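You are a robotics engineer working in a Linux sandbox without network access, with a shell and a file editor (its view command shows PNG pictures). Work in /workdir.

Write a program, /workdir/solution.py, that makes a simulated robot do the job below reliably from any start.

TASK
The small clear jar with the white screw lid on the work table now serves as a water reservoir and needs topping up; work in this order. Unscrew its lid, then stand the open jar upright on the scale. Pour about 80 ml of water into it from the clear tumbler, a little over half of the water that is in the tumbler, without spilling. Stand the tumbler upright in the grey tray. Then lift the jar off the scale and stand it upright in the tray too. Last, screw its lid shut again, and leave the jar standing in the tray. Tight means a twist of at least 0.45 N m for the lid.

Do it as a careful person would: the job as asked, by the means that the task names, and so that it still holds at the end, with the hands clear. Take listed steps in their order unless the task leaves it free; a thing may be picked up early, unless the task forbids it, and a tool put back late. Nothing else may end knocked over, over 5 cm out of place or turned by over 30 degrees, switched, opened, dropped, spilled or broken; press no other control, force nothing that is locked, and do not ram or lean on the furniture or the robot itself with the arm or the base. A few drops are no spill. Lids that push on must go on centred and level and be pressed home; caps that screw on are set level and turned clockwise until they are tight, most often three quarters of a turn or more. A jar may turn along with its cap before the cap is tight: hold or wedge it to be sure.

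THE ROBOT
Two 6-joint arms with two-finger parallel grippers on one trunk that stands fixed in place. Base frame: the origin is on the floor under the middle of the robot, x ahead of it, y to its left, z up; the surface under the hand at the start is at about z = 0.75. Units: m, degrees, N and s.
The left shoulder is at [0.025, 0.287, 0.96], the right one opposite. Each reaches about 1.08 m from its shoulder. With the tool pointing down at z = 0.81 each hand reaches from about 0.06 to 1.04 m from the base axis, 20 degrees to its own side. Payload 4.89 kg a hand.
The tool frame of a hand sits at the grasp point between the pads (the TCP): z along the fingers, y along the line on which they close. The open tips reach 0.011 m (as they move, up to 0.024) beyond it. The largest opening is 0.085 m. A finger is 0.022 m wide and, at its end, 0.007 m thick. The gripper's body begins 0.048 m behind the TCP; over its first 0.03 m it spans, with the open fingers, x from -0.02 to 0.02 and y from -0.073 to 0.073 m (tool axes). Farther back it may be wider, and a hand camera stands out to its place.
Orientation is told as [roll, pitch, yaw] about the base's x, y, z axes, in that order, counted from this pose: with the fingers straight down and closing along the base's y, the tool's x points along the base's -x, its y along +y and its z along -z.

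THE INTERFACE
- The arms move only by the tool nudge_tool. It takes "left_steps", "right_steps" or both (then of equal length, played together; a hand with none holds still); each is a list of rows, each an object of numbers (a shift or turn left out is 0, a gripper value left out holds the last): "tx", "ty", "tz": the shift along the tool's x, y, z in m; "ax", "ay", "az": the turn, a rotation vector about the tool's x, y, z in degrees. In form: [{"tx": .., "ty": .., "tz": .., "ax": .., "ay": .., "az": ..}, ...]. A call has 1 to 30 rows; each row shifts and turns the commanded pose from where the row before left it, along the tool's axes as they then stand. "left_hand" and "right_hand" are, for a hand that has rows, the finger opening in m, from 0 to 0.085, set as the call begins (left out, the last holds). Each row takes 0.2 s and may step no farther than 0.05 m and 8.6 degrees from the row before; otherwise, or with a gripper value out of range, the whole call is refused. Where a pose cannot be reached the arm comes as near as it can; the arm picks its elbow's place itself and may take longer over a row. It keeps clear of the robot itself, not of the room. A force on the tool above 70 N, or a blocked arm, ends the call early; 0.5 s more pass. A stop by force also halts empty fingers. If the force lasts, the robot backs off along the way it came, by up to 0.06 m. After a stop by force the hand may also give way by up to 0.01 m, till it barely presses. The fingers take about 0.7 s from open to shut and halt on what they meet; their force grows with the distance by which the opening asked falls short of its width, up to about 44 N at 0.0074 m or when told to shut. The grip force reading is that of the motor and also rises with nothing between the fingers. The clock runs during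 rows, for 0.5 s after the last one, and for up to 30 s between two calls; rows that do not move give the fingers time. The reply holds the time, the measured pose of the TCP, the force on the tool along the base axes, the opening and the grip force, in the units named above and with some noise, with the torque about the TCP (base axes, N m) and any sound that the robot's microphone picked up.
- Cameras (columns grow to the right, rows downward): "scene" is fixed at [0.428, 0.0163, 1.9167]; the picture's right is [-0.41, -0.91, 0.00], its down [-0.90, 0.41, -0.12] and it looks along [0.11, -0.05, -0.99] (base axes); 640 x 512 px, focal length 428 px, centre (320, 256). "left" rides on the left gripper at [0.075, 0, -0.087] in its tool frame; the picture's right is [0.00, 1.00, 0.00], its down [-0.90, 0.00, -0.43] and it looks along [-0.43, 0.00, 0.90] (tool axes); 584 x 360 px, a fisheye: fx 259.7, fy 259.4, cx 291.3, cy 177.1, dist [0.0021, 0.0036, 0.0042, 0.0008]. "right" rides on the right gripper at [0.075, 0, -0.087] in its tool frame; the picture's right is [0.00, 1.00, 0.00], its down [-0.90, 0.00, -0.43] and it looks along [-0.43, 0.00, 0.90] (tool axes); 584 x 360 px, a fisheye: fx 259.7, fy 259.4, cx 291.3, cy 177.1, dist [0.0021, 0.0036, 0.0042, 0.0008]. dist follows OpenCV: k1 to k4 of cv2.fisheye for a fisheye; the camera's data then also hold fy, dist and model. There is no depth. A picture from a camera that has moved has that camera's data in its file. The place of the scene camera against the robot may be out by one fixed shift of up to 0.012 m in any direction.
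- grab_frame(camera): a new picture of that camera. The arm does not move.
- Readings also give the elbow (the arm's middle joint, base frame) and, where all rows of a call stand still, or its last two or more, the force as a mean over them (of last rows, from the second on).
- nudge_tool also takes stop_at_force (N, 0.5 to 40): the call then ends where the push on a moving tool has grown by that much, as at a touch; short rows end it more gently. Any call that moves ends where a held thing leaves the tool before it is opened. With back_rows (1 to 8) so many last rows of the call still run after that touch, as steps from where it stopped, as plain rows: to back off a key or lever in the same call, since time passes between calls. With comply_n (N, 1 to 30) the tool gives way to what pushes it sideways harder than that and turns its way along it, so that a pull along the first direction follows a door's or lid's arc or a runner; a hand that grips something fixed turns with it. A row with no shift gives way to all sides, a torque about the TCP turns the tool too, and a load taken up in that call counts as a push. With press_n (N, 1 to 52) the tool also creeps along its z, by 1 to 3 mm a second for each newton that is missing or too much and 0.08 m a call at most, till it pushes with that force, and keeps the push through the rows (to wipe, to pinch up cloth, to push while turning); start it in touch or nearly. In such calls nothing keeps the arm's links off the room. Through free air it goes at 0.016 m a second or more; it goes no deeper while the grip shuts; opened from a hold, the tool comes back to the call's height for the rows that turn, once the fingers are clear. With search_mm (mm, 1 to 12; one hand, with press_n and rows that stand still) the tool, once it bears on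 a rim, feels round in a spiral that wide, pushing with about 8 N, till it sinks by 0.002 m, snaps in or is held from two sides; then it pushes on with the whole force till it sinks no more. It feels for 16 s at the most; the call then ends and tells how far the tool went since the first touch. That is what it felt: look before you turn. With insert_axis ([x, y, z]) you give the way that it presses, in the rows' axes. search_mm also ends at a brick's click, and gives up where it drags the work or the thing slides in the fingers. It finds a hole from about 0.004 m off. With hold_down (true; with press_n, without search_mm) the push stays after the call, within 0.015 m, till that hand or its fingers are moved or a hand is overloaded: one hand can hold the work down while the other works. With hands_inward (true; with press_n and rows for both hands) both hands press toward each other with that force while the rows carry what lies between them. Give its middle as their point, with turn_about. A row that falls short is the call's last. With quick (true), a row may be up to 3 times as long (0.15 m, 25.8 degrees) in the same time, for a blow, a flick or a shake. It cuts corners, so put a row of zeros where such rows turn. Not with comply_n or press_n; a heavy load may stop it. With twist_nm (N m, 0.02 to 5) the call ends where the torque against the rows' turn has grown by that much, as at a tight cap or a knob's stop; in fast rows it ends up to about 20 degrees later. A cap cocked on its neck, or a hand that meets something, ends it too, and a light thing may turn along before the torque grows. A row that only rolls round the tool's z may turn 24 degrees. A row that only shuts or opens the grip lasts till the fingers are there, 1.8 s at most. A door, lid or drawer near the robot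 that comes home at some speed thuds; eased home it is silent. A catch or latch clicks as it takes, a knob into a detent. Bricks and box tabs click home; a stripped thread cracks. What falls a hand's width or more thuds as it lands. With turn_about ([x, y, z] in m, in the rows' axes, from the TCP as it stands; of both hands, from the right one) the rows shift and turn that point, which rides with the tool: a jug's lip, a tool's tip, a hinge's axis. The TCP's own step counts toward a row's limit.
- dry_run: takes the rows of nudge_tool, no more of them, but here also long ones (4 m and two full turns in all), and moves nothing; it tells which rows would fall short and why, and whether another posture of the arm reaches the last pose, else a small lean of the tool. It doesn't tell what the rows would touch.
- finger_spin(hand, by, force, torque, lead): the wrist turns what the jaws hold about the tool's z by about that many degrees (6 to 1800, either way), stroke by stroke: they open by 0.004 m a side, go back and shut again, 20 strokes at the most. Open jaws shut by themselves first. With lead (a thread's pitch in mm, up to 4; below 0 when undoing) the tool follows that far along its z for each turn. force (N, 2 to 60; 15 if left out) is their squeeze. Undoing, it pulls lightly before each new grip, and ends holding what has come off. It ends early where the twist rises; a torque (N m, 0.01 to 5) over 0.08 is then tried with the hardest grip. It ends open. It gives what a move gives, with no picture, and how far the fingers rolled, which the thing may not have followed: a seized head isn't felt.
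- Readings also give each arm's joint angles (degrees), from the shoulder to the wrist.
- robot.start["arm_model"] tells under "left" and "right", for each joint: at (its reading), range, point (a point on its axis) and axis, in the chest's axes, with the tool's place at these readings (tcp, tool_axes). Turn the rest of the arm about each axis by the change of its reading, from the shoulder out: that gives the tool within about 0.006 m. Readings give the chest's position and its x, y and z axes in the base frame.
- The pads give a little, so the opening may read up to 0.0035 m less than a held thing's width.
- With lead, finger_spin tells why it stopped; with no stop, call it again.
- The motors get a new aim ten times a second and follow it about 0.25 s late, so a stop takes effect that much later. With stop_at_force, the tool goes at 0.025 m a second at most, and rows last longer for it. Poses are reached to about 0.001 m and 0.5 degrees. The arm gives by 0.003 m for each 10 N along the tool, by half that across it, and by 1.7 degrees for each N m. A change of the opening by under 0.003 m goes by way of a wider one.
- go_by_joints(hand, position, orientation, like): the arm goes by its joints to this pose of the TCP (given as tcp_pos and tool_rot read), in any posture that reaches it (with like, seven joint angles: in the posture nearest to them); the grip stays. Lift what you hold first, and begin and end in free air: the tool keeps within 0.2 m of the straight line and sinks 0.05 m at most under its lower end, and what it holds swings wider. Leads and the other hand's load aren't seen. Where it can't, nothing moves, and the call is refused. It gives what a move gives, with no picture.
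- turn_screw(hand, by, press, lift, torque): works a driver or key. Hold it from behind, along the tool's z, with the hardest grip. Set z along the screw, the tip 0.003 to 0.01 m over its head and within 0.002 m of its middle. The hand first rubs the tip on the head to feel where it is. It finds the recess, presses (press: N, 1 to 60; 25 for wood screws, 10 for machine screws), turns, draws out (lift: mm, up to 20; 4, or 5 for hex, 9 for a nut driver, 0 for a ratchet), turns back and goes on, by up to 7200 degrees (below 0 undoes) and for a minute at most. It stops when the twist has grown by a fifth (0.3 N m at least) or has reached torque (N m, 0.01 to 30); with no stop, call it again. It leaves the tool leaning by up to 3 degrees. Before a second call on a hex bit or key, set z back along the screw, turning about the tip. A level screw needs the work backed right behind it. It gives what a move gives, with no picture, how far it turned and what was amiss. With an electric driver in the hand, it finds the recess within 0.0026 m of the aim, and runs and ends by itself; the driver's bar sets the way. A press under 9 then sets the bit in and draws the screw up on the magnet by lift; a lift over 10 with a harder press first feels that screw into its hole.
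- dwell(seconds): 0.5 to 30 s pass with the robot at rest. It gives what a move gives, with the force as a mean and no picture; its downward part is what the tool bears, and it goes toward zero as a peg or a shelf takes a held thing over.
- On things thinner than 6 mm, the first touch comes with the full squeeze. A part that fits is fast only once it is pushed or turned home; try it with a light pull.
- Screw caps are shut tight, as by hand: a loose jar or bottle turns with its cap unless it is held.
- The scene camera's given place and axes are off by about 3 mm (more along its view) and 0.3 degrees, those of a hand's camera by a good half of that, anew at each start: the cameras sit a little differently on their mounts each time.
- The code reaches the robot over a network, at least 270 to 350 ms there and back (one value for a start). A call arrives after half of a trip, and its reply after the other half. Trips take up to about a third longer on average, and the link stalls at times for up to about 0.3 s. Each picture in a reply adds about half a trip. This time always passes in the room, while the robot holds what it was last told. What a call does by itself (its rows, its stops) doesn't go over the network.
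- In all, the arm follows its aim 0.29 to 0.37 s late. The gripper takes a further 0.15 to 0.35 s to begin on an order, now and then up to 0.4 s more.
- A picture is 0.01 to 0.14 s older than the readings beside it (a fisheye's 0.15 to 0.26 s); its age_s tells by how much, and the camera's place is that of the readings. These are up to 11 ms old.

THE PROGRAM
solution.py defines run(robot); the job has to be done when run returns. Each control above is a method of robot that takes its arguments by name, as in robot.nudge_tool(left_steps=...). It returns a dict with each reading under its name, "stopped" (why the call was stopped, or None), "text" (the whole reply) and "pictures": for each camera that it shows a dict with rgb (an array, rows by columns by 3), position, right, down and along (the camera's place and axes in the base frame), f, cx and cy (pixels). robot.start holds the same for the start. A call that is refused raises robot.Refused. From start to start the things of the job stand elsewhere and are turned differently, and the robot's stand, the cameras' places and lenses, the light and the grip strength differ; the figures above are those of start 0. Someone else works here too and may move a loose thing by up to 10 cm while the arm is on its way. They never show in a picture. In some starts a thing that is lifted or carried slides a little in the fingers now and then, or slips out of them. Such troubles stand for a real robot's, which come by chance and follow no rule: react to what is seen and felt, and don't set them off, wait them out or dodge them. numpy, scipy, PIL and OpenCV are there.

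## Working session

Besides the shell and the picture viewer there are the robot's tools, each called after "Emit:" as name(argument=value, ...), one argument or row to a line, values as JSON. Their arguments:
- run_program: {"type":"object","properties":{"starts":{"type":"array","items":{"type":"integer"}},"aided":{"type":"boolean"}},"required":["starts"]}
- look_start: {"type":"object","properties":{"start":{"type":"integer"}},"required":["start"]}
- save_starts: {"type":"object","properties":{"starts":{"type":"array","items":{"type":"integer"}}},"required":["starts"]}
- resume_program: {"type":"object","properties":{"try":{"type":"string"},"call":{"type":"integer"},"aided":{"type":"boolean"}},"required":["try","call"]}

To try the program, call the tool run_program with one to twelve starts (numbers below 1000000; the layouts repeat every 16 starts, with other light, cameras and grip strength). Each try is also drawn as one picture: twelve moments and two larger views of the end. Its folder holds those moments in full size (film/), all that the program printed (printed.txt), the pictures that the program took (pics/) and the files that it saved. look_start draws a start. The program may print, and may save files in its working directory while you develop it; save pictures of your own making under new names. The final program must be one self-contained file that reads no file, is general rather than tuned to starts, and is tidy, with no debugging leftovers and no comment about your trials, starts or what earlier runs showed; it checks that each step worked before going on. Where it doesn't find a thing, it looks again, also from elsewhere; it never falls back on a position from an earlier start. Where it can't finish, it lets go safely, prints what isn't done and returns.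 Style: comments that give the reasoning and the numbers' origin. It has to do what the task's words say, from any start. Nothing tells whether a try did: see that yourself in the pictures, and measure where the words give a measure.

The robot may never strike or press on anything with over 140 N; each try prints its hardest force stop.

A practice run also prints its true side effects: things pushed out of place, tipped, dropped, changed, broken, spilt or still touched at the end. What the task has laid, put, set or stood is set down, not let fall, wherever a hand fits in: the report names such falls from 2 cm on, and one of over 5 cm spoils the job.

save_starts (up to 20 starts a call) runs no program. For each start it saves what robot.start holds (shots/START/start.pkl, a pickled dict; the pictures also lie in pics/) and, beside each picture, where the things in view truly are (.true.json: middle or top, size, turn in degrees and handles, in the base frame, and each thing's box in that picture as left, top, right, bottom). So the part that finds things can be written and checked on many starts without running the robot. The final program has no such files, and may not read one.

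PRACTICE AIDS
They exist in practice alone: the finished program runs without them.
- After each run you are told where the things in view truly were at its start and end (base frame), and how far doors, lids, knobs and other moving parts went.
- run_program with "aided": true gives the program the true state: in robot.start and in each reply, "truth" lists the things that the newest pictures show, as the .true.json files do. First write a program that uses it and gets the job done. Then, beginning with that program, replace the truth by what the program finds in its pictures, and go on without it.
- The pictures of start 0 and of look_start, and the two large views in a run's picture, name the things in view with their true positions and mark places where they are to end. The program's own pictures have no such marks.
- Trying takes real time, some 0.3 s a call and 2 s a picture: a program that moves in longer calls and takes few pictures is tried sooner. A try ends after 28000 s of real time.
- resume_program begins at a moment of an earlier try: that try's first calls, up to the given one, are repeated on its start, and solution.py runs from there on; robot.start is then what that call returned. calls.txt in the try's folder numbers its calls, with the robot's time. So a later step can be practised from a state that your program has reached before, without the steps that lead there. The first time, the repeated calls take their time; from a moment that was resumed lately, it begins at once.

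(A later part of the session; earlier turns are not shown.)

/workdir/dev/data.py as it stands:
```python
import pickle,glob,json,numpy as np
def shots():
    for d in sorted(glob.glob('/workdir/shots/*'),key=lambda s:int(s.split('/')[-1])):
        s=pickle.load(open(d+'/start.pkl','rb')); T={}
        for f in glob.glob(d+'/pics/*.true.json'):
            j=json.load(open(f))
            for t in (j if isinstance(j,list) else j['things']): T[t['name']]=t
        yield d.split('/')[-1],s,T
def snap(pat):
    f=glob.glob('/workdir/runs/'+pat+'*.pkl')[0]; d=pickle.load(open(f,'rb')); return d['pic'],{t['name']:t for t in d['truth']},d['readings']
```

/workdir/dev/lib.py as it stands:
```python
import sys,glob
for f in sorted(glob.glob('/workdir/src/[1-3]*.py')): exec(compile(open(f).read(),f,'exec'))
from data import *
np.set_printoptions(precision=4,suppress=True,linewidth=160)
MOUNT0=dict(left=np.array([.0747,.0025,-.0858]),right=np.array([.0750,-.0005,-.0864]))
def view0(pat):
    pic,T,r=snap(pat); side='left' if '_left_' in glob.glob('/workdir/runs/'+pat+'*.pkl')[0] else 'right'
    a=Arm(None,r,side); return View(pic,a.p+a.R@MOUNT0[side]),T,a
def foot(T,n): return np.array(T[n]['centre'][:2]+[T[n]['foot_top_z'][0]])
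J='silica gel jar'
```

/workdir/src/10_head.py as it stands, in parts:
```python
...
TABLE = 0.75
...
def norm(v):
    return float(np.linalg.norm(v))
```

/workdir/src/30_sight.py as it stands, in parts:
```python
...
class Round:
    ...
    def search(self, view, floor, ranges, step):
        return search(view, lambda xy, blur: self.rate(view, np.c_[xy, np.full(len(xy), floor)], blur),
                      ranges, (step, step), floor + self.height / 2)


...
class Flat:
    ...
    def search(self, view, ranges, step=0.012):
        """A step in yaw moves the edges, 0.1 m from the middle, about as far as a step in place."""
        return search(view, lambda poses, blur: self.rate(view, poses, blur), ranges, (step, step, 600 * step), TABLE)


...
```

```bash
cd /workdir; cat > dev/e3.py <<'E'
from lib import *
import time
def test(p,m,name,floor=None,rad=.11,step=.003):
    v,T,a=view0(p); f=foot(T,name); t0=time.time()
    F=m.search(v,f[2] if floor is None else floor,[(f[0]-rad+.01,f[0]+rad+.01),(f[1]-rad,f[1]+rad)],step)
    good=[x for x in F if norm(x[1]-f[:2])<.008]; bad=[x for x in F if norm(x[1]-f[:2])>=.008]
    print(p,m.name,'hit %.2f'%good[0][0] if good else 'none','F %.2f'%bad[0][0] if bad else '', (F[0][1]-f[:2])*1000,(bad[0][1]-f[:2])*1000 if bad else '','%.1fs'%(time.time()-t0))
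for p in ('02','03','04','05','06','07','08'): test('006*/'+p,SHUT_JAR,J)
for p in ('26','27','28','29','64','63','19'): test('006*/'+p,TUMBLER,'tumbler')
for p in ('24','26','69'): test('006*/'+p,LID,'lid',TABLE)
for p in ('006*/18','006*/19','006*/20','006*/21','006*/22','006*/26','006*/30','006*/31','006*/32','006*/66','006*/67','006*/68','008*/01','008*/02','010*/01','010*/03','010*/04','010*/10','010*/11'): test(p,OPEN_JAR,J)
E
cd dev; python3 e3.py; python3 - <<'E'
from lib import *
for n,s,T in shots(): print(n,s['left_tcp_pos'],s['left_tool_rot'],s['right_tcp_pos'],s['right_tool_rot'],T[J]['centre'][:2],T['tumbler']['centre'][:2],T['kitchen scale pan']['top'][:2],T['print tray']['top'][:2],T['print tray']['yaw'])
E
```

```text
006*/02 jar hit 0.35 F 0.08 [-0.25    0.4375] [-54.3437 -45.6875] 0.5s
006*/03 jar hit 0.37 F 0.10 [0.4063 0.3438] [-11.9687 -13.9062] 0.5s
006*/04 jar hit 0.41 F 0.10 [0.2188 0.4375] [-58.5625 -44.    ] 0.5s
006*/05 jar hit 0.39 F 0.10 [0.125  0.5313] [84.875  39.9063] 0.5s
006*/06 jar hit 0.37 F 0.10 [-0.3437 -0.4062] [12.0313  3.5313] 0.5s
006*/07 jar hit 0.40 F 0.11 [0.5    0.0625] [14.8438 -7.4375] 0.5s
006*/08 jar hit 0.37 F 0.10 [0.5    0.1563] [57.5938 64.2813] 0.5s
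006*/26 tumbler hit 0.47 F 0.08 [-1.5625  0.25  ] [-36.9062 -68.75  ] 0.5s
006*/27 tumbler hit 0.38 F 0.16 [-0.25    0.4375] [130.0625  48.25  ] 0.6s
006*/28 tumbler hit 0.36 F 0.09 [-0.7187 -0.0313] [123.3125  18.4375] 0.6s
006*/29 tumbler hit 0.37 F 0.09 [-0.5312 -0.0313] [124.7188  16.6562] 0.5s
006*/64 tumbler hit 0.27 F 0.09 [-0.4375  0.1563] [ 7.8125 12.3438] 0.4s
006*/63 tumbler hit 0.25 F 0.06 [-0.8125 -0.5937] [-19.9375 -23.0937] 0.5s
006*/19 tumbler hit 0.39 F 0.07 [-0.5312  1.2812] [-31.0937  67.4687] 0.5s
006*/24 lid hit 0.46 F 0.12 [0.0313 0.9063] [35.75   48.9063] 0.4s
006*/26 lid hit 0.34 F 0.16 [-1.75    1.2813] [-13.6562  12.5313] 0.3s
006*/69 lid hit 0.43 F 0.16 [ 1.0625 -0.9687] [14.4688 -2.4687] 0.3s
006*/18 jar hit 0.35 F 0.20 [-0.4375  0.4375] [93.7813 95.875 ] 0.5s
006*/19 jar hit 0.36 F 0.20 [-0.25  0.25] [-11.0312  -5.1875] 0.5s
006*/20 jar hit 0.44 F 0.18 [-0.25    0.1563] [  0.6875 -14.    ] 0.5s
006*/21 jar hit 0.46 F 0.16 [0.125  0.4375] [ 11.2813 -13.3437] 0.5s
006*/22 jar hit 0.53 F 0.17 [0.125  0.7188] [-34.375  -32.1875] 0.6s
006*/26 jar hit 0.33 F 0.18 [-2.5    0.625] [-27.8125   4.75  ] 0.5s
006*/30 jar hit 0.24 F 0.20 [0.4063 3.3438] [46.0625 78.5313] 0.5s
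006*/31 jar hit 0.46 F 0.17 [0.875  0.7188] [ -1.     -12.9687] 0.5s
006*/32 jar hit 0.31 F 0.13 [-0.625  -0.4062] [97.9063 99.1563] 0.5s
006*/66 jar hit 0.44 F 0.15 [-0.1562  0.4375] [-36.9063 -28.7187] 0.4s
006*/67 jar hit 0.37 F 0.17 [-0.7187 -0.125 ] [-20.4062 -13.25  ] 0.5s
006*/68 jar hit 0.38 F 0.16 [0.0313 0.1562] [-9.625 79.375] 0.5s
008*/01 jar hit 0.25 F 0.20 [0.125  2.5938] [45.3125 77.0313] 0.5s
008*/02 jar hit 0.20 F 0.15 [-0.625   0.3438] [-55.375   19.5625] 0.5s
010*/01 jar hit 0.34 F 0.21 [0.125  0.5313] [-9.4375 -5.0937] 0.5s
010*/03 jar hit 0.35 F 0.23 [-0.4375  0.5313] [ 87.6875 125.9688] 0.5s
010*/04 jar hit 0.25 F 0.24 [-0.0625  0.4375] [ 88.0625 126.0625] 0.5s
010*/10 jar hit 0.28 F 0.19 [-0.625  -0.2187] [-9.3437 -2.375 ] 0.5s
010*/11 jar hit 0.37 F 0.22 [-0.3437  0.3438] [ 92.1875 113.3125] 0.5s
0 [0.5387, 0.1546, 1.1132] [0.0, 0.0, 0.0] [0.555, -0.356, 1.1493] [0.0, 0.0, 0.0] [0.506, -0.427] [0.385, 0.084] [0.728, 0.06] [0.937, 0.137] -86.0
1 [0.622, 0.3642, 1.1377] [0.0, 0.0, 0.0] [0.5279, -0.1884, 1.138] [0.0, 0.0, 0.0] [0.401, -0.178] [0.458, 0.12] [0.728, 0.11] [0.935, 0.23] -90.0
2 [0.5264, 0.1926, 1.1434] [0.0, 0.0, 0.0] [0.5301, -0.3434, 1.1902] [0.0, 0.0, 0.0] [0.366, -0.283] [0.468, 0.052] [0.728, 0.01] [0.935, 0.13] -90.0
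3 [0.5082, 0.2366, 1.1486] [0.0, 0.0, 0.0] [0.506, -0.2414, 1.1378] [0.0, 0.0, 0.0] [0.434, -0.3] [0.48, 0.128] [0.728, 0.06] [0.933, 0.224] -95.0
4 [0.5274, 0.1897, 1.1707] [0.0, 0.0, 0.0] [0.5257, -0.2911, 1.1965] [0.0, 0.0, 0.0] [0.54, -0.245] [0.453, -0.025] [0.728, 0.01] [0.957, 0.087] -84.0
5 [0.5873, 0.2531, 1.1295] [0.0, 0.0, 0.0] [0.5206, -0.2077, 1.1349] [0.0, 0.0, 0.0] [0.397, -0.016] [0.533, 0.029] [0.728, 0.06] [0.935, 0.18] -90.0
6 [0.5257, 0.1946, 1.1955] [0.0, 0.0, 0.0] [0.4881, -0.2754, 1.1724] [0.0, 0.0, 0.0] [0.644, -0.302] [0.443, 0.022] [0.728, 0.06] [0.935, 0.18] -90.0
7 [0.5104, 0.2319, 1.1623] [0.0, 0.0, 0.0] [0.551, -0.259, 1.1937] [0.0, 0.0, 0.0] [0.535, -0.259] [0.361, 0.129] [0.728, 0.11] [0.935, 0.23] -90.0
8 [0.4901, 0.272, 1.1072] [0.0, 0.0, 0.0] [0.5338, -0.1706, 1.1691] [0.0, 0.0, 0.0] [0.488, -0.085] [0.522, 0.282] [0.728, 0.11] [0.953, 0.183] 79.0
9 [0.4948, 0.2637, 1.2001] [0.0, 0.0, 0.0] [0.461, -0.1112, 1.2039] [0.0, 0.0, 0.0] [0.462, 0.042] [0.357, 0.163] [0.678, 0.06] [0.904, 0.127] -89.0
10 [0.5203, 0.2082, 1.1213] [0.0, 0.0, 0.0] [0.5337, -0.1712, 1.1467] [0.0, 0.0, 0.0] [0.593, -0.053] [0.411, 0.053] [0.778, 0.01] [0.985, 0.13] -90.0
11 [0.5201, 0.209, 1.1682] [0.0, 0.0, 0.0] [0.519, -0.2116, 1.1135] [0.1, 0.0, 0.0] [0.414, -0.327] [0.59, 0.264] [0.728, 0.06] [0.94, 0.192] -91.0
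12 [0.5397, 0.1517, 1.1602] [0.0, 0.0, 0.0] [0.6239, -0.2865, 1.1086] [0.0, 0.0, 0.0] [0.397, -0.326] [0.368, 0.049] [0.728, 0.06] [0.935, 0.18] -90.0
13 [0.575, 0.1605, 1.1381] [0.0, 0.0, 0.0] [0.555, -0.3253, 1.1024] [0.0, 0.0, 0.0] [0.501, -0.207] [0.557, 0.004] [0.778, 0.01] [1.002, 0.027] 86.0
14 [0.5887, 0.2922, 1.1409] [0.0, 0.0, 0.0] [0.5313, -0.1785, 1.1124] [0.1, -0.1, 0.0] [0.652, -0.212] [0.501, 0.276] [0.728, 0.11] [0.935, 0.23] -90.0
15 [0.5415, 0.1452, 1.1386] [0.0, 0.0, 0.0] [0.4872, -0.2772, 1.1461] [0.0, 0.0, 0.0] [0.439, -0.265] [0.488, 0.086] [0.778, 0.06] [0.985, 0.18] -90.0
16 [0.5436, 0.1368, 1.1637] [0.0, 0.0, 0.0] [0.5317, -0.3564, 1.1303] [0.0, 0.0, 0.0] [0.506, -0.427] [0.385, 0.084] [0.728, 0.06] [0.937, 0.137] -86.0
17 [0.5173, 0.2162, 1.142] [0.0, 0.0, 0.0] [0.5411, -0.1471, 1.1534] [0.0, 0.0, 0.0] [0.401, -0.178] [0.458, 0.12] [0.728, 0.11] [0.935, 0.23] -90.0
18 [0.5484, 0.1165, 1.133] [0.0, 0.0, 0.0] [0.6441, -0.3904, 1.1281] [-0.1, 0.0, 0.0] [0.366, -0.283] [0.468, 0.052] [0.728, 0.01] [0.935, 0.13] -90.0
19 [0.5419, 0.1429, 1.1108] [0.0, 0.0, 0.0] [0.6591, -0.3476, 1.1039] [0.0, 0.0, 0.0] [0.434, -0.3] [0.48, 0.128] [0.728, 0.06] [0.933, 0.224] -95.0
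20 [0.5437, 0.1361, 1.1456] [0.0, 0.0, 0.0] [0.5112, -0.2299, 1.1519] [0.0, 0.0, 0.0] [0.54, -0.245] [0.453, -0.025] [0.728, 0.01] [0.957, 0.087] -84.0
21 [0.5058, 0.2415, 1.179] [0.0, 0.0, 0.0] [0.5245, -0.198, 1.1616] [0.0, 0.0, 0.0] [0.397, -0.016] [0.533, 0.029] [0.728, 0.06] [0.935, 0.18] -90.0
22 [0.4591, 0.1187, 1.1719] [0.0, 0.0, 0.0] [0.6091, -0.2726, 1.1363] [0.0, 0.0, 0.0] [0.644, -0.302] [0.443, 0.022] [0.728, 0.06] [0.935, 0.18] -90.0
23 [0.5102, 0.2325, 1.1703] [0.0, 0.0, 0.0] [0.5035, -0.2463, 1.1995] [0.0, 0.0, 0.0] [0.535, -0.259] [0.361, 0.129] [0.728, 0.11] [0.935, 0.23] -90.0
24 [0.5115, 0.2293, 1.1684] [0.0, 0.0, 0.0] [0.5414, -0.1457, 1.1715] [0.0, 0.0, 0.0] [0.488, -0.085] [0.522, 0.282] [0.728, 0.11] [0.953, 0.183] 79.0
25 [0.5422, 0.2932, 1.1853] [0.0, 0.0, 0.0] [0.5249, -0.1961, 1.1763] [0.0, 0.0, 0.0] [0.462, 0.042] [0.357, 0.163] [0.678, 0.06] [0.904, 0.127] -89.0
26 [0.5207, 0.2073, 1.2087] [0.0, 0.0, 0.0] [0.5302, -0.1814, 1.1784] [0.0, 0.0, 0.0] [0.593, -0.053] [0.411, 0.053] [0.778, 0.01] [0.985, 0.13] -90.0
27 [0.6157, 0.2433, 1.1219] [0.0, 0.0, 0.0] [0.5482, -0.2442, 1.0992] [0.0, 0.0, 0.0] [0.414, -0.327] [0.59, 0.264] [0.728, 0.06] [0.94, 0.192] -91.0
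28 [0.4651, 0.0936, 1.1741] [0.0, 0.0, 0.0] [0.5083, -0.236, 1.1744] [0.0, 0.0, 0.0] [0.397, -0.326] [0.368, 0.049] [0.728, 0.06] [0.935, 0.18] -90.0
29 [0.4557, 0.1305, 1.1913] [0.0, 0.0, 0.0] [0.5472, -0.2784, 1.1638] [0.0, 0.0, 0.0] [0.501, -0.207] [0.557, 0.004] [0.778, 0.01] [1.002, 0.027] 86.0
30 [0.5048, 0.2439, 1.1127] [0.0, 0.0, 0.0] [0.5338, -0.171, 1.1829] [0.0, 0.0, 0.0] [0.652, -0.212] [0.501, 0.276] [0.728, 0.11] [0.935, 0.23] -90.0
31 [0.5649, 0.1936, 1.1717] [0.0, 0.0, 0.0] [0.5332, -0.3055, 1.1721] [0.0, 0.0, 0.0] [0.439, -0.265] [0.488, 0.086] [0.778, 0.06] [0.985, 0.18] -90.0
```

```bash
cd /workdir; ls; ls src dev runs; cat src/10_head.py src/20_arm.py
```

```text
dev
pics
runs
shots
solution.py
src
start0
dev:
a.png
aided1.py
b.png
c1.py
c2.py
c3.py
c4.py
c5.py
clr.py
clr2.py
data.py
e1.py
e2.py
e3.py
e_jar.txt
e_scale.txt
e_tray.txt
e_tum.txt
grid.py
kin.py
lib.py
m0.png
m1.png
m2.png
m3.png
mont.py
ov.py
pm.py
pour1.py
pour2.py
pour_common.py
pr.sh
prof.py
rect.py
screw1.py
study.py
study2.py
study3.py
summ.py
vs.py
x1.py
x2.py
x3.py
x_lib.py

runs:
002_start0
003_start0
004_start0
005_start0
006_start0
007_start0
008_start0
009_start0
010_start0

src:
10_head.py
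20_arm.py
30_sight.py
35_models.py
"""Top up the jar: unscrew it, pour 80 ml into it on the scale, stand tumbler and jar in the tray, screw it shut.

The right hand holds the jar from the side and reads the scale; the left hand works the lid from above and
the tumbler from the side. Lengths are in m, angles in degrees, places in the base frame.
"""
import cv2
import numpy as np
from scipy import ndimage, optimize
from scipy.spatial.distance import cdist
from scipy.spatial.transform import Rotation

# Sizes of the things, as measured on them.
TABLE = 0.75
JAR_R, JAR_H, NECK_R = 0.036, 0.118, 0.027
LID_R, LID_H, SHUT_H = 0.0305, 0.015, 0.121       # SHUT_H: the jar with its lid on
TUMBLER_R, TUMBLER_H = 0.039, 0.092
SCALE_TOP = TABLE + 0.018
TRAY_FLOOR, TRAY_RIM = TABLE + 0.004, TABLE + 0.030
TRAY_INSIDE = np.array([0.122, 0.077])            # half length and half width of its floor

UP = np.array([0.0, 0.0, 1.0])
OPEN = 0.085


class Trouble(Exception):
    """A step did not work and cannot be put right."""


def at(xy, z):
    return np.array([xy[0], xy[1], z], float)


def heading(angle):
    """The level unit vector at this bearing."""
    return np.array([np.cos(np.radians(angle)), np.sin(np.radians(angle)), 0.0])


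def bearing(v):
    return np.degrees(np.arctan2(v[1], v[0]))


def turn(axis, angle):
    return Rotation.from_rotvec(np.asarray(axis, float) * np.radians(angle)).as_matrix()


def turn_between(Ra, Rb):
    """The rotation vector (degrees, base axes) that takes Ra to Rb."""
    return np.degrees(Rotation.from_matrix(Rb @ Ra.T).as_rotvec())


def norm(v):
    return float(np.linalg.norm(v))


# ----------------------------------------------------------------------------------------------------------------
# The arms
# ----------------------------------------------------------------------------------------------------------------

# Link lengths, joint ranges and the right arm's base, from robot.start["arm_model"]; the left arm is its mirror.
UPPER, FORE, SIDE, WRIST, HAND = 0.425, 0.392, 0.134, 0.100, 0.242
SHOULDER = np.array([0.06, -0.42, 0.96])
RANGES = np.array([[-170, 170], [-95, 112], [2, 164], [-66, 273], [-170, 170], [-175, 175]], float)
POINTING_DOWN = np.diag([-1.0, 1.0, -1.0])


def from_side(azimuth, dip):
    """Tool axes with the fingers pointing at this bearing, dip below level, the camera on top."""
    ahead, d = heading(azimuth), np.radians(dip)
    z = np.cos(d) * ahead - np.sin(d) * UP
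    x = np.sin(d) * ahead + np.cos(d) * UP
    return np.stack([x, np.cross(z, x), z], 1)


def from_above(azimuth, lean=0.0):
    """Tool axes with the fingers pointing down, leaning toward this bearing, the camera behind them."""
    return from_side(azimuth, 90.0 - lean) * [-1, -1, 1]


def tip_reach(width):
    """How far the fingertips stand beyond the TCP: they swing forward from 0.011 to 0.024 as they close."""
    return float(np.interp(width, [0.0, 0.04, 0.061, 0.072, 0.085], [0.024, 0.0225, 0.019, 0.016, 0.011]))


def rod(a, b, radius, count):
    return np.c_[np.linspace(a, b, count), np.full(count, radius)]


def hand_balls(width):
    """The gripper as balls (x, y, z, radius) in the tool frame, measured from pictures of it."""
    half, tip = width / 2, tip_reach(width)
    balls = [[0.081, 0, -0.098, 0.020], [0.055, 0, -0.113, 0.011],       # the camera and its stalk
             [-0.039, 0, -0.098, 0.018], [-0.039, 0, -0.110, 0.018],     # the plug box opposite to it
             [0, 0, -0.115, 0.039], [0, 0, -0.150, 0.040]]
    for s in (1, -1):
        balls += [[0, s * half, tip - 0.010, 0.012], [0, s * half, tip - 0.028, 0.012], [0, s * 0.017, -0.072, 0.025]]
        balls += list(rod([0, s * (half + 0.015), tip - 0.052], [0, s * 0.054, -0.082], 0.017, 4))
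    return np.array(balls)


def gap(a, b):
    """The least distance between two sets of balls."""
    if not len(a) or not len(b):
        return np.inf
    return float((cdist(a[:, :3], b[:, :3]) - a[:, 3:] - b[:, 3]).min())


def upright_balls(foot, radius, height):
    """A standing vessel as rings of small balls, which follow its wall and flat top closely."""
    ring = np.array([heading(a) for a in range(0, 360, 30)] + [np.zeros(3)]) * (radius - 0.009)
    return np.vstack([np.c_[foot + ring + z * UP, np.full(len(ring), 0.011)]
                      for z in np.linspace(0.009, height - 0.009, 1 + int(height / 0.018))])


class Arm:
    """One arm: its readings, its kinematics and its moves."""

    def __init__(self, robot, readings, side):
        self.robot, self.readings, self.side = robot, readings, side
        self.mirror = np.array([1.0, 1.0 if side == "right" else -1.0, 1.0])
        self.base = SHOULDER * self.mirror
        self.load = np.zeros((0, 4))              # what it holds, as balls in the tool frame

    def read(self, name):
        return self.readings[f"{self.side}_{name}"]

    @property
    def p(self):
        return np.array(self.read("tcp_pos"))

    @property
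    def R(self):
        return Rotation.from_euler("xyz", self.read("tool_rot"), degrees=True).as_matrix() @ POINTING_DOWN

    @property
    def width(self):
        return self.read("width")

    @property
    def force(self):
        return np.array(self.read("contact_force"))

    @property
    def flipped(self):
        """With the wrist flipped the forearm lies above a level hand, as a grip from the side needs; not flipped,
        a hand that points down reaches 0.2 m farther."""
        return self.read("joint angles")[5] < 0

    def solve(self, p, R, flipped):
        """Joint angles and the links as balls for a pose of the tool, elbow up; None if it is out of reach."""
        x, z = R[:, 0] * self.mirror, R[:, 2] * self.mirror
        w3 = p * self.mirror - HAND * z
        w = w3 - SHOULDER
        if np.hypot(w[0], w[1]) < SIDE + 0.01:
            return None
        q1 = bearing(w) - np.degrees(np.arcsin(SIDE / np.hypot(w[0], w[1])))
        out, across = heading(q1), heading(q1 + 90)
        sign = -1 if flipped else 1
        pitch = np.arctan2(-sign * (z @ out), -sign * z[2])
        link = np.cos(pitch) * out - np.sin(pitch) * UP
        a, b = (w - WRIST * link) @ out, (w - WRIST * link)[2]
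        cos_elbow = (a * a + b * b - UPPER ** 2 - FORE ** 2) / (2 * UPPER * FORE)
        if abs(cos_elbow) > 1:
            return None
        q3 = np.arccos(cos_elbow)
        q2 = np.arctan2(a, b) - np.arctan2(FORE * np.sin(q3), UPPER + FORE * cos_elbow)
        q4 = (np.degrees(q2 + q3 - pitch) + 76.5) % 360 - 76.5      # wrapped midway between the joint's two ends
        q5 = sign * np.arccos(np.clip(z @ across, -1, 1))
        q6 = np.arctan2(x @ np.cross(link, z), -x @ link)
        joints = np.array([q1, np.degrees(q2), np.degrees(q3), q4, np.degrees(q5), np.degrees(q6)])
        elbow = SHOULDER + UPPER * (np.sin(q2) * out + np.cos(q2) * UP)
        w2 = w3 - WRIST * link
        w1 = w2 - SIDE * across
        links = np.vstack([rod(SHOULDER - 0.15 * UP, SHOULDER, 0.07, 3),
                           rod(SHOULDER + SIDE * across, elbow + SIDE * across, 0.06, 6),
                           rod(elbow, w1, 0.048, 8), rod(w1 - 0.02 * across, w2, 0.043, 4),
                           rod(w2 - 0.02 * link, w3, 0.043, 3), rod(w3 - 0.02 * z, w3 + 0.06 * z, 0.043, 3)])
        links[:, :3] *= self.mirror
        return joints, links

    def shape(self, p, R, flipped, width=OPEN, bend=10.0):
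        """The whole arm as balls, or None if the pose is not comfortably in reach: the elbow bent by at least
        bend, no joint near its end, the wrist well off its singular line, the hand clear of its own arm."""
        solved = self.solve(p, R, flipped)
        if solved is None:
            return None
        q, links = solved
        if (q < RANGES[:, 0] + 5).any() or (q > RANGES[:, 1] - 5).any() or q[2] < bend or not 22 < abs(q[4]) < 158:
            return None
        if (links[3:, 2] - links[3:, 3]).min() < TABLE + 0.03:      # small things on the table are up to 0.03 high
            return None
        hand = np.vstack([hand_balls(width), self.load])
        hand[:, :3] = p + hand[:, :3] @ R.T
        # The first 9 balls are the base and the upper arm, the next 8 the forearm, the last 6 the outer wrist.
        if gap(links[:9], links[-6:]) < 0.015 or gap(links[:17], hand) < 0.015:
            return None
        return np.vstack([links, hand])

    def present_shape(self):
        hand = np.vstack([hand_balls(self.width), self.load])
        hand[:, :3] = self.p + hand[:, :3] @ self.R.T
        solved = self.solve(self.p, self.R, self.flipped)
        return hand if solved is None else np.vstack([solved[1], hand])

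    def straight(self, pa, Ra, pb, Rb):
        """A path is a function from 0..1 to a pose. This one takes the TCP along a straight line."""
        spin = turn_between(Ra, Rb)
        return lambda s: (pa + s * (pb - pa), turn(spin, s) @ Ra)

    def swing(self, pa, Ra, pb, Rb):
        """This one takes the wrist round the arm's base, so that it never cuts through the part out of reach."""
        spin = turn_between(Ra, Rb)
        wa, wb = pa - HAND * Ra[:, 2] - self.base, pb - HAND * Rb[:, 2] - self.base
        start, end = (np.array([norm(w[:2]), bearing(w), w[2]]) for w in (wa, wb))

        def path(s):
            r, angle, z = start + s * (end - start)
            R = turn(spin, s) @ Ra
            return self.base + r * heading(angle) + z * UP + HAND * R[:, 2], R
        return path

    def about(self, point, axis, angle, shift=np.zeros(3)):
        """This one turns the tool about a line, and shifts it meanwhile."""
        p, R = self.p, self.R
        return lambda s: (point + turn(axis, s * angle) @ (p - point) + s * shift, turn(axis, s * angle) @ R)

    def call(self, control, **arguments):
        reply = getattr(self.robot, control)(**arguments)
        self.readings.update(reply)
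        return reply

    def follow(self, path, step=0.04, spin=7.0, **options):
        """Play a path in rows of at most step and spin, eased in and out. Returns why it stopped, or None."""
        samples = [path(s) for s in np.linspace(0, 1, 21)]
        busiest = max(max(norm(b[0] - a[0]) / step, norm(turn_between(a[1], b[1])) / spin)
                      for a, b in zip(samples, samples[1:]))
        full_rows = max(1, int(np.ceil(20 * busiest)))
        calls = int(np.ceil(full_rows / 26))
        count = int(np.ceil(full_rows / calls)) + 2
        ease = np.minimum(3, np.minimum(np.arange(1, count + 1), np.arange(count, 0, -1)))
        for k in range(calls):
            poses = [path((k + s) / calls) for s in np.r_[0, np.cumsum(ease)] / ease.sum()]
            rows = [dict(zip(("tx", "ty", "tz", "ax", "ay", "az"),
                             map(float, np.r_[Ra.T @ (pb - pa), Ra.T @ turn_between(Ra, Rb)])))
                    for (pa, Ra), (pb, Rb) in zip(poses, poses[1:])]
            stopped = self.call("nudge_tool", **{f"{self.side}_steps": rows}, **options)["stopped"]
            if stopped:
                return stopped
        return None

    def move(self, p, R=None, **options):
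        return self.follow(self.straight(self.p, self.R, p, self.R if R is None else R), **options)

    def settle(self, p, R):
        """Correct the small miss that is left after a move. The joints have some play, so a full correction
        would overshoot."""
        for _ in range(4):
            if norm(p - self.p) < 0.0008 and norm(turn_between(self.R, R)) < 0.5:
                return
            self.move(*self.straight(self.p, self.R, p, R)(0.7))

    def touch(self, shift, force=3.0, step=0.0012):
        """Creep along shift till the push grows by force. The stop comes 0.3 s late, which at this pace is
        under 2 mm or about 10 N."""
        return self.move(self.p + shift, step=step, stop_at_force=force) is not None

    def grip(self, width):
        self.call("nudge_tool", **{f"{self.side}_steps": [{}], f"{self.side}_hand": float(width)})
        return self.width

    def wait(self, seconds):
        self.call("dwell", seconds=seconds)

    def change_posture(self, p, R, flipped):
        joints = self.solve(p, R, flipped)[0]
        angles = Rotation.from_matrix(R @ POINTING_DOWN).as_euler("xyz", degrees=True)
        self.call("go_by_joints", hand=self.side, position=p.tolist(), orientation=angles.tolist(),
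                  like=np.insert(joints, 2, 0.0).tolist())
        if self.flipped != flipped or norm(self.p - p) > 0.02:
            raise Trouble(f"the {self.side} arm did not get into its posture")
```

```bash
cd /workdir; cat src/30_sight.py src/35_models.py
```

```text
# ----------------------------------------------------------------------------------------------------------------
# Sight. The things are clear or white on a white table, so they are found by their outlines: a model's edges are
# projected into the picture, and the pose wins at which the picture has edges that run the same way.
# ----------------------------------------------------------------------------------------------------------------

def blurred(image, sigma):
    return cv2.GaussianBlur(image, (0, 0), sigma)


class View:
    """A picture with its camera, and maps of its edges and tones."""

    def __init__(self, picture, eye=None):
        self.picture = picture
        self.axes = np.array([picture[k] for k in ("right", "down", "along")], float)
        self.eye = np.array(picture["position"] if eye is None else eye, float)
        # On a log scale an edge counts the same in light and in shade; the 30 keeps the grain of dark parts down.
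        image = blurred(np.log(picture["rgb"].astype(np.float32) + 30), 0.7)
        grey = image.mean(2)
        table = grey > np.percentile(grey, 90) - 0.3
        gx, gy = (cv2.Sobel(image, cv2.CV_32F, a, 1 - a) / 8 for a in (1, 0))
        energy = (gx * gx + gy * gy).sum(2)
        floor = 3 * np.median(energy[table]) + 2e-5
        # The direction is kept as a doubled angle, so that light-on-dark and dark-on-light count alike. Each edge
        # is scaled to the strongest one next to it, so that a faint one counts as much as a bold one, and to the
        # slope that is left after a wide blur, which puts down soft shadows.
        soft = (blurred(gx, 4.0) ** 2 + blurred(gy, 4.0) ** 2).sum(2)
        scale = cv2.dilate(energy, np.ones((5, 5))) + floor + 3 * soft
        tint = image - np.median(image[table], 0)
        pale = np.clip((0.3 - np.ptp(tint, axis=2)) / 0.1, 0, 1) * np.clip((tint.mean(2) + 0.8) / 0.2, 0, 1)
        dark_line = cv2.morphologyEx(grey, cv2.MORPH_BLACKHAT, np.ones((9, 9)))
        self.maps = {"edges": np.dstack([(gx * gx - gy * gy).sum(2), 2 * (gx * gy).sum(2)]) / scale[..., None],
                     "blank": pale / (1 + energy / (floor + 5e-4)),
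                     "dark line": cv2.dilate(np.clip(dark_line / 0.15, 0, 1), np.ones((3, 3)))}
        self.softened = {}

    def pixels(self, points):
        """Column and row of points in the base frame, counted from the middle of the first pixel."""
        c = self.picture
        x, y, z = np.moveaxis((points - self.eye) @ self.axes.T, -1, 0)
        if c.get("model") == "fisheye":
            r = np.hypot(x, y) + 1e-9
            angle = np.minimum(np.arctan2(r, z), 1.5)
            gain = angle * np.polyval(np.r_[c["dist"][::-1], 1], angle * angle) / r
        else:
            gain = 1 / z
        return c["cx"] - 0.5 + c["f"] * gain * x, c["cy"] - 0.5 + c.get("fy", c["f"]) * gain * y

    def sample(self, name, u, v, blur):
        if (name, blur) not in self.softened:
            self.softened[name, blur] = blurred(np.float32(self.maps[name]), blur)
        return cv2.remap(self.softened[name, blur], np.float32(u), np.float32(v), cv2.INTER_LINEAR)

    def agreement(self, points, tangents, thickness, blur):
        """For each model point, about -1 to 1: how well an edge in the picture runs along its tangent. A point in
        the middle of a rod looks for the edge at the rod's side."""
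        u, v = self.pixels(points)
        u2, v2 = self.pixels(points + 0.001 * tangents)
        length = np.hypot(u2 - u, v2 - v) + 1e-9
        nx, ny = (v2 - v) / length, (u - u2) / length
        aside = thickness * self.picture["f"] / np.linalg.norm(points - self.eye, axis=-1)
        edges = self.sample("edges", u + aside * nx, v + aside * ny, blur) * np.hypot(1, blur / 1.1)
        return edges[..., 0] * (nx * nx - ny * ny) + edges[..., 1] * 2 * nx * ny


def arc(radius, height, count, span=360.0, thickness=0.0):
    """Part of a level circle on a vessel, its middle facing the camera.
    Rows: radius, height, angle, side (0 here), thickness."""
    angles = np.radians(span) * ((np.arange(count) + 0.5) / count - 0.5)
    return np.array([[radius, height, a, 0, thickness] for a in angles])


def walls(low, high, count):
    """The two silhouette lines of a vessel (side 1 and -1), between two (radius, height)."""
    return np.array([[r, h, 0, side, 0] for r, h in np.linspace(low, high, count) for side in (1, -1)])


class Round:
    """A round thing: its size, its edges, and places at which it shows a certain tone."""

    def __init__(self, name, radius, height, edges, tone=None, tone_at=np.zeros((0, 5))):
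        self.name, self.radius, self.height = name, radius, height
        self.rows, self.count, self.tone = np.vstack(edges + [tone_at]), sum(map(len, edges)), tone

    def rate(self, view, feet, blur, axes=UP):
        """How well it fits the picture, for many places of its foot: about 0.4 at the right one, under 0.2 else."""
        radius, height, angle, side, thickness = self.rows.T
        axes = np.broadcast_to(axes, feet.shape)
        toward = view.eye - feet
        toward -= axes * (toward * axes).sum(1, keepdims=True)
        distance = np.linalg.norm(toward, axis=1, keepdims=True) + 1e-9
        u, w, axes = (toward / distance)[:, None], np.cross(axes, toward / distance)[:, None], axes[:, None]
        angle = (angle + side * np.arccos(np.minimum(radius / distance, 1)))[..., None]
        points = feet[:, None] + radius[:, None] * (np.cos(angle) * u + np.sin(angle) * w) + height[:, None] * axes
        tangents = np.where(side[:, None] == 0, np.cos(angle) * w - np.sin(angle) * u, axes)
        n = self.count
        score = view.agreement(points[:, :n], tangents[:, :n], thickness[:n], blur).mean(1)
        return score * view.sample(self.tone, *view.pixels(points[:, n:]), blur if blur > 1 else 0.4).mean(1) if self.tone else score

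    def search(self, view, floor, ranges, step):
        return search(view, lambda xy, blur: self.rate(view, np.c_[xy, np.full(len(xy), floor)], blur),
                      ranges, (step, step), floor + self.height / 2)


def line(a, b, count):
    """Points on a straight edge. Rows: the point and its tangent."""
    a, b = np.array(a, float), np.array(b, float)
    return np.c_[np.linspace(a, b, count), np.tile((b - a) / norm(b - a), (count, 1))]


def rectangle(half_x, half_y, z, count, x=0.0):
    """The four sides of a level rectangle, without its rounded corners."""
    a, b = 0.8 * half_x, 0.8 * half_y
    return np.vstack([side for s in (1, -1) for side in (line([x + s * half_x, -b, z], [x + s * half_x, b, z], count),
                                                         line([x - a, s * half_y, z], [x + a, s * half_y, z], count))])


class Flat:
    """A low thing with straight edges, whose pose is (x, y, yaw)."""

    def __init__(self, name, edges):
        self.name, self.rows = name, np.vstack(edges)

    def rate(self, view, poses, blur):
        c, s = np.cos(np.radians(poses[:, 2:])), np.sin(np.radians(poses[:, 2:]))
        points, tangents = (np.stack([c * x - s * y, s * x + c * y, z + 0 * c], -1)
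                            for x, y, z in (self.rows.T[:3], self.rows.T[3:]))
        points[..., :2] += poses[:, None, :2]
        return view.agreement(points, tangents, 0.0, blur).mean(1)

    def search(self, view, ranges, step=0.012):
        """A step in yaw moves the edges, 0.1 m from the middle, about as far as a step in place."""
        return search(view, lambda poses, blur: self.rate(view, poses, blur), ranges, (step, step, 600 * step), TABLE)


def grid(*ticks):
    return np.stack(np.meshgrid(*ticks, indexing="ij"), -1).reshape(-1, len(ticks))


def climb(score, start, steps, halvings=5):
    """Go uphill from start over a star of neighbours, halving the steps at each top. Gives the score and the top."""
    star = grid(*[[0, -1, 1]] * len(start)) * steps
    for _ in range(halvings):
        for _ in range(8):
            scores = score(start + star)
            start = start + star[scores.argmax()]
            if scores.argmax() == 0:
                break
        star = star / 2
    return float(scores.max()), start


def search(view, score, ranges, steps, height, keep=8):
    """Try a grid of poses, climb from its best peaks, and give them as (score, pose), the best first.
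    score(poses, blur) rates poses; the blur is matched to the grid's step, so that no peak falls through."""
    ticks = [np.arange(low, high + step / 2, step) for (low, high), step in zip(ranges, steps)]
    poses = grid(*ticks)
    pixels_a_step = steps[0] * view.picture["f"] / norm(at(poses.mean(0), height) - view.eye)
    blur = float(np.clip(np.round(0.9 * pixels_a_step) / 2, 0.8, 4.0))
    coarse = np.concatenate([score(part, blur) for part in np.array_split(poses, 1 + len(poses) // 2000)])
    cube = coarse.reshape([len(t) for t in ticks])
    peaks = np.flatnonzero(cube == ndimage.maximum_filter(cube, 3))
    found = []
    for pose in poses[peaks[np.argsort(-coarse[peaks])[:keep]]]:
        _, pose = climb(lambda p: score(p, blur), pose, np.array(steps) / 2, 2)
        found.append(climb(lambda p: score(p, 0.8), pose, np.array(steps) / 4, 4))
    return sorted(found, key=lambda f: -f[0])


# The edges that each thing shows, measured in close pictures; heights count from its foot.
LID_EDGES = np.vstack([arc(0.0303, 0.0155, 28), arc(0.0305, 0.0, 8, 150), walls((0.0307, 0.004), (0.0307, 0.012), 2)])
LID_TOP = np.vstack([arc(0.02, 0.0155, 8), arc(0.008, 0.0155, 4)])
ON_JAR = np.array([0, SHUT_H - LID_H, 0, 0, 0])
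BODY_EDGES = [walls((0.0361, 0.012), (0.0361, 0.085), 7), arc(0.034, 0.004, 5, 140),
              arc(0.0362, 0.0505, 5, 140), arc(0.032, 0.0937, 4, 140)]                     # the label's two edges
BEAD_EDGES = [arc(0.029, 0.1034, 24, thickness=s * 0.00145) for s in (1, -1)]              # the ring under the thread
RIM_EDGES = [arc(0.0388, TUMBLER_H, 20, thickness=s * 0.0008) for s in (1, -1)]
LID = Round("lid", LID_R, LID_H, [LID_EDGES], "blank", LID_TOP)
SHUT_JAR = Round("jar", JAR_R, SHUT_H, BODY_EDGES + [LID_EDGES + ON_JAR], "blank", LID_TOP + ON_JAR)
OPEN_JAR = Round("jar", JAR_R, JAR_H, BODY_EDGES + BEAD_EDGES)
TUMBLER = Round("tumbler", TUMBLER_R, TUMBLER_H, RIM_EDGES + [walls((0.0362, 0.008), (0.0394, 0.08), 7),
                arc(0.0363, 0.003, 6, 140)], "dark line", arc(0.0388, TUMBLER_H, 20))
# The scale's x runs from its display to its pan, the tray's x across it.
DISPLAY_X, DISPLAY_HALF, PAN_X = -0.086, (0.0125, 0.031), 0.018
SCALE = Flat("scale", [rectangle(0.109, 0.084, SCALE_TOP, 8), rectangle(*DISPLAY_HALF, SCALE_TOP, 2, DISPLAY_X)])
TRAY = Flat("tray", [rectangle(0.084, 0.129, TRAY_RIM, 7), rectangle(0.081, 0.126, TRAY_FLOOR, 4)])
```

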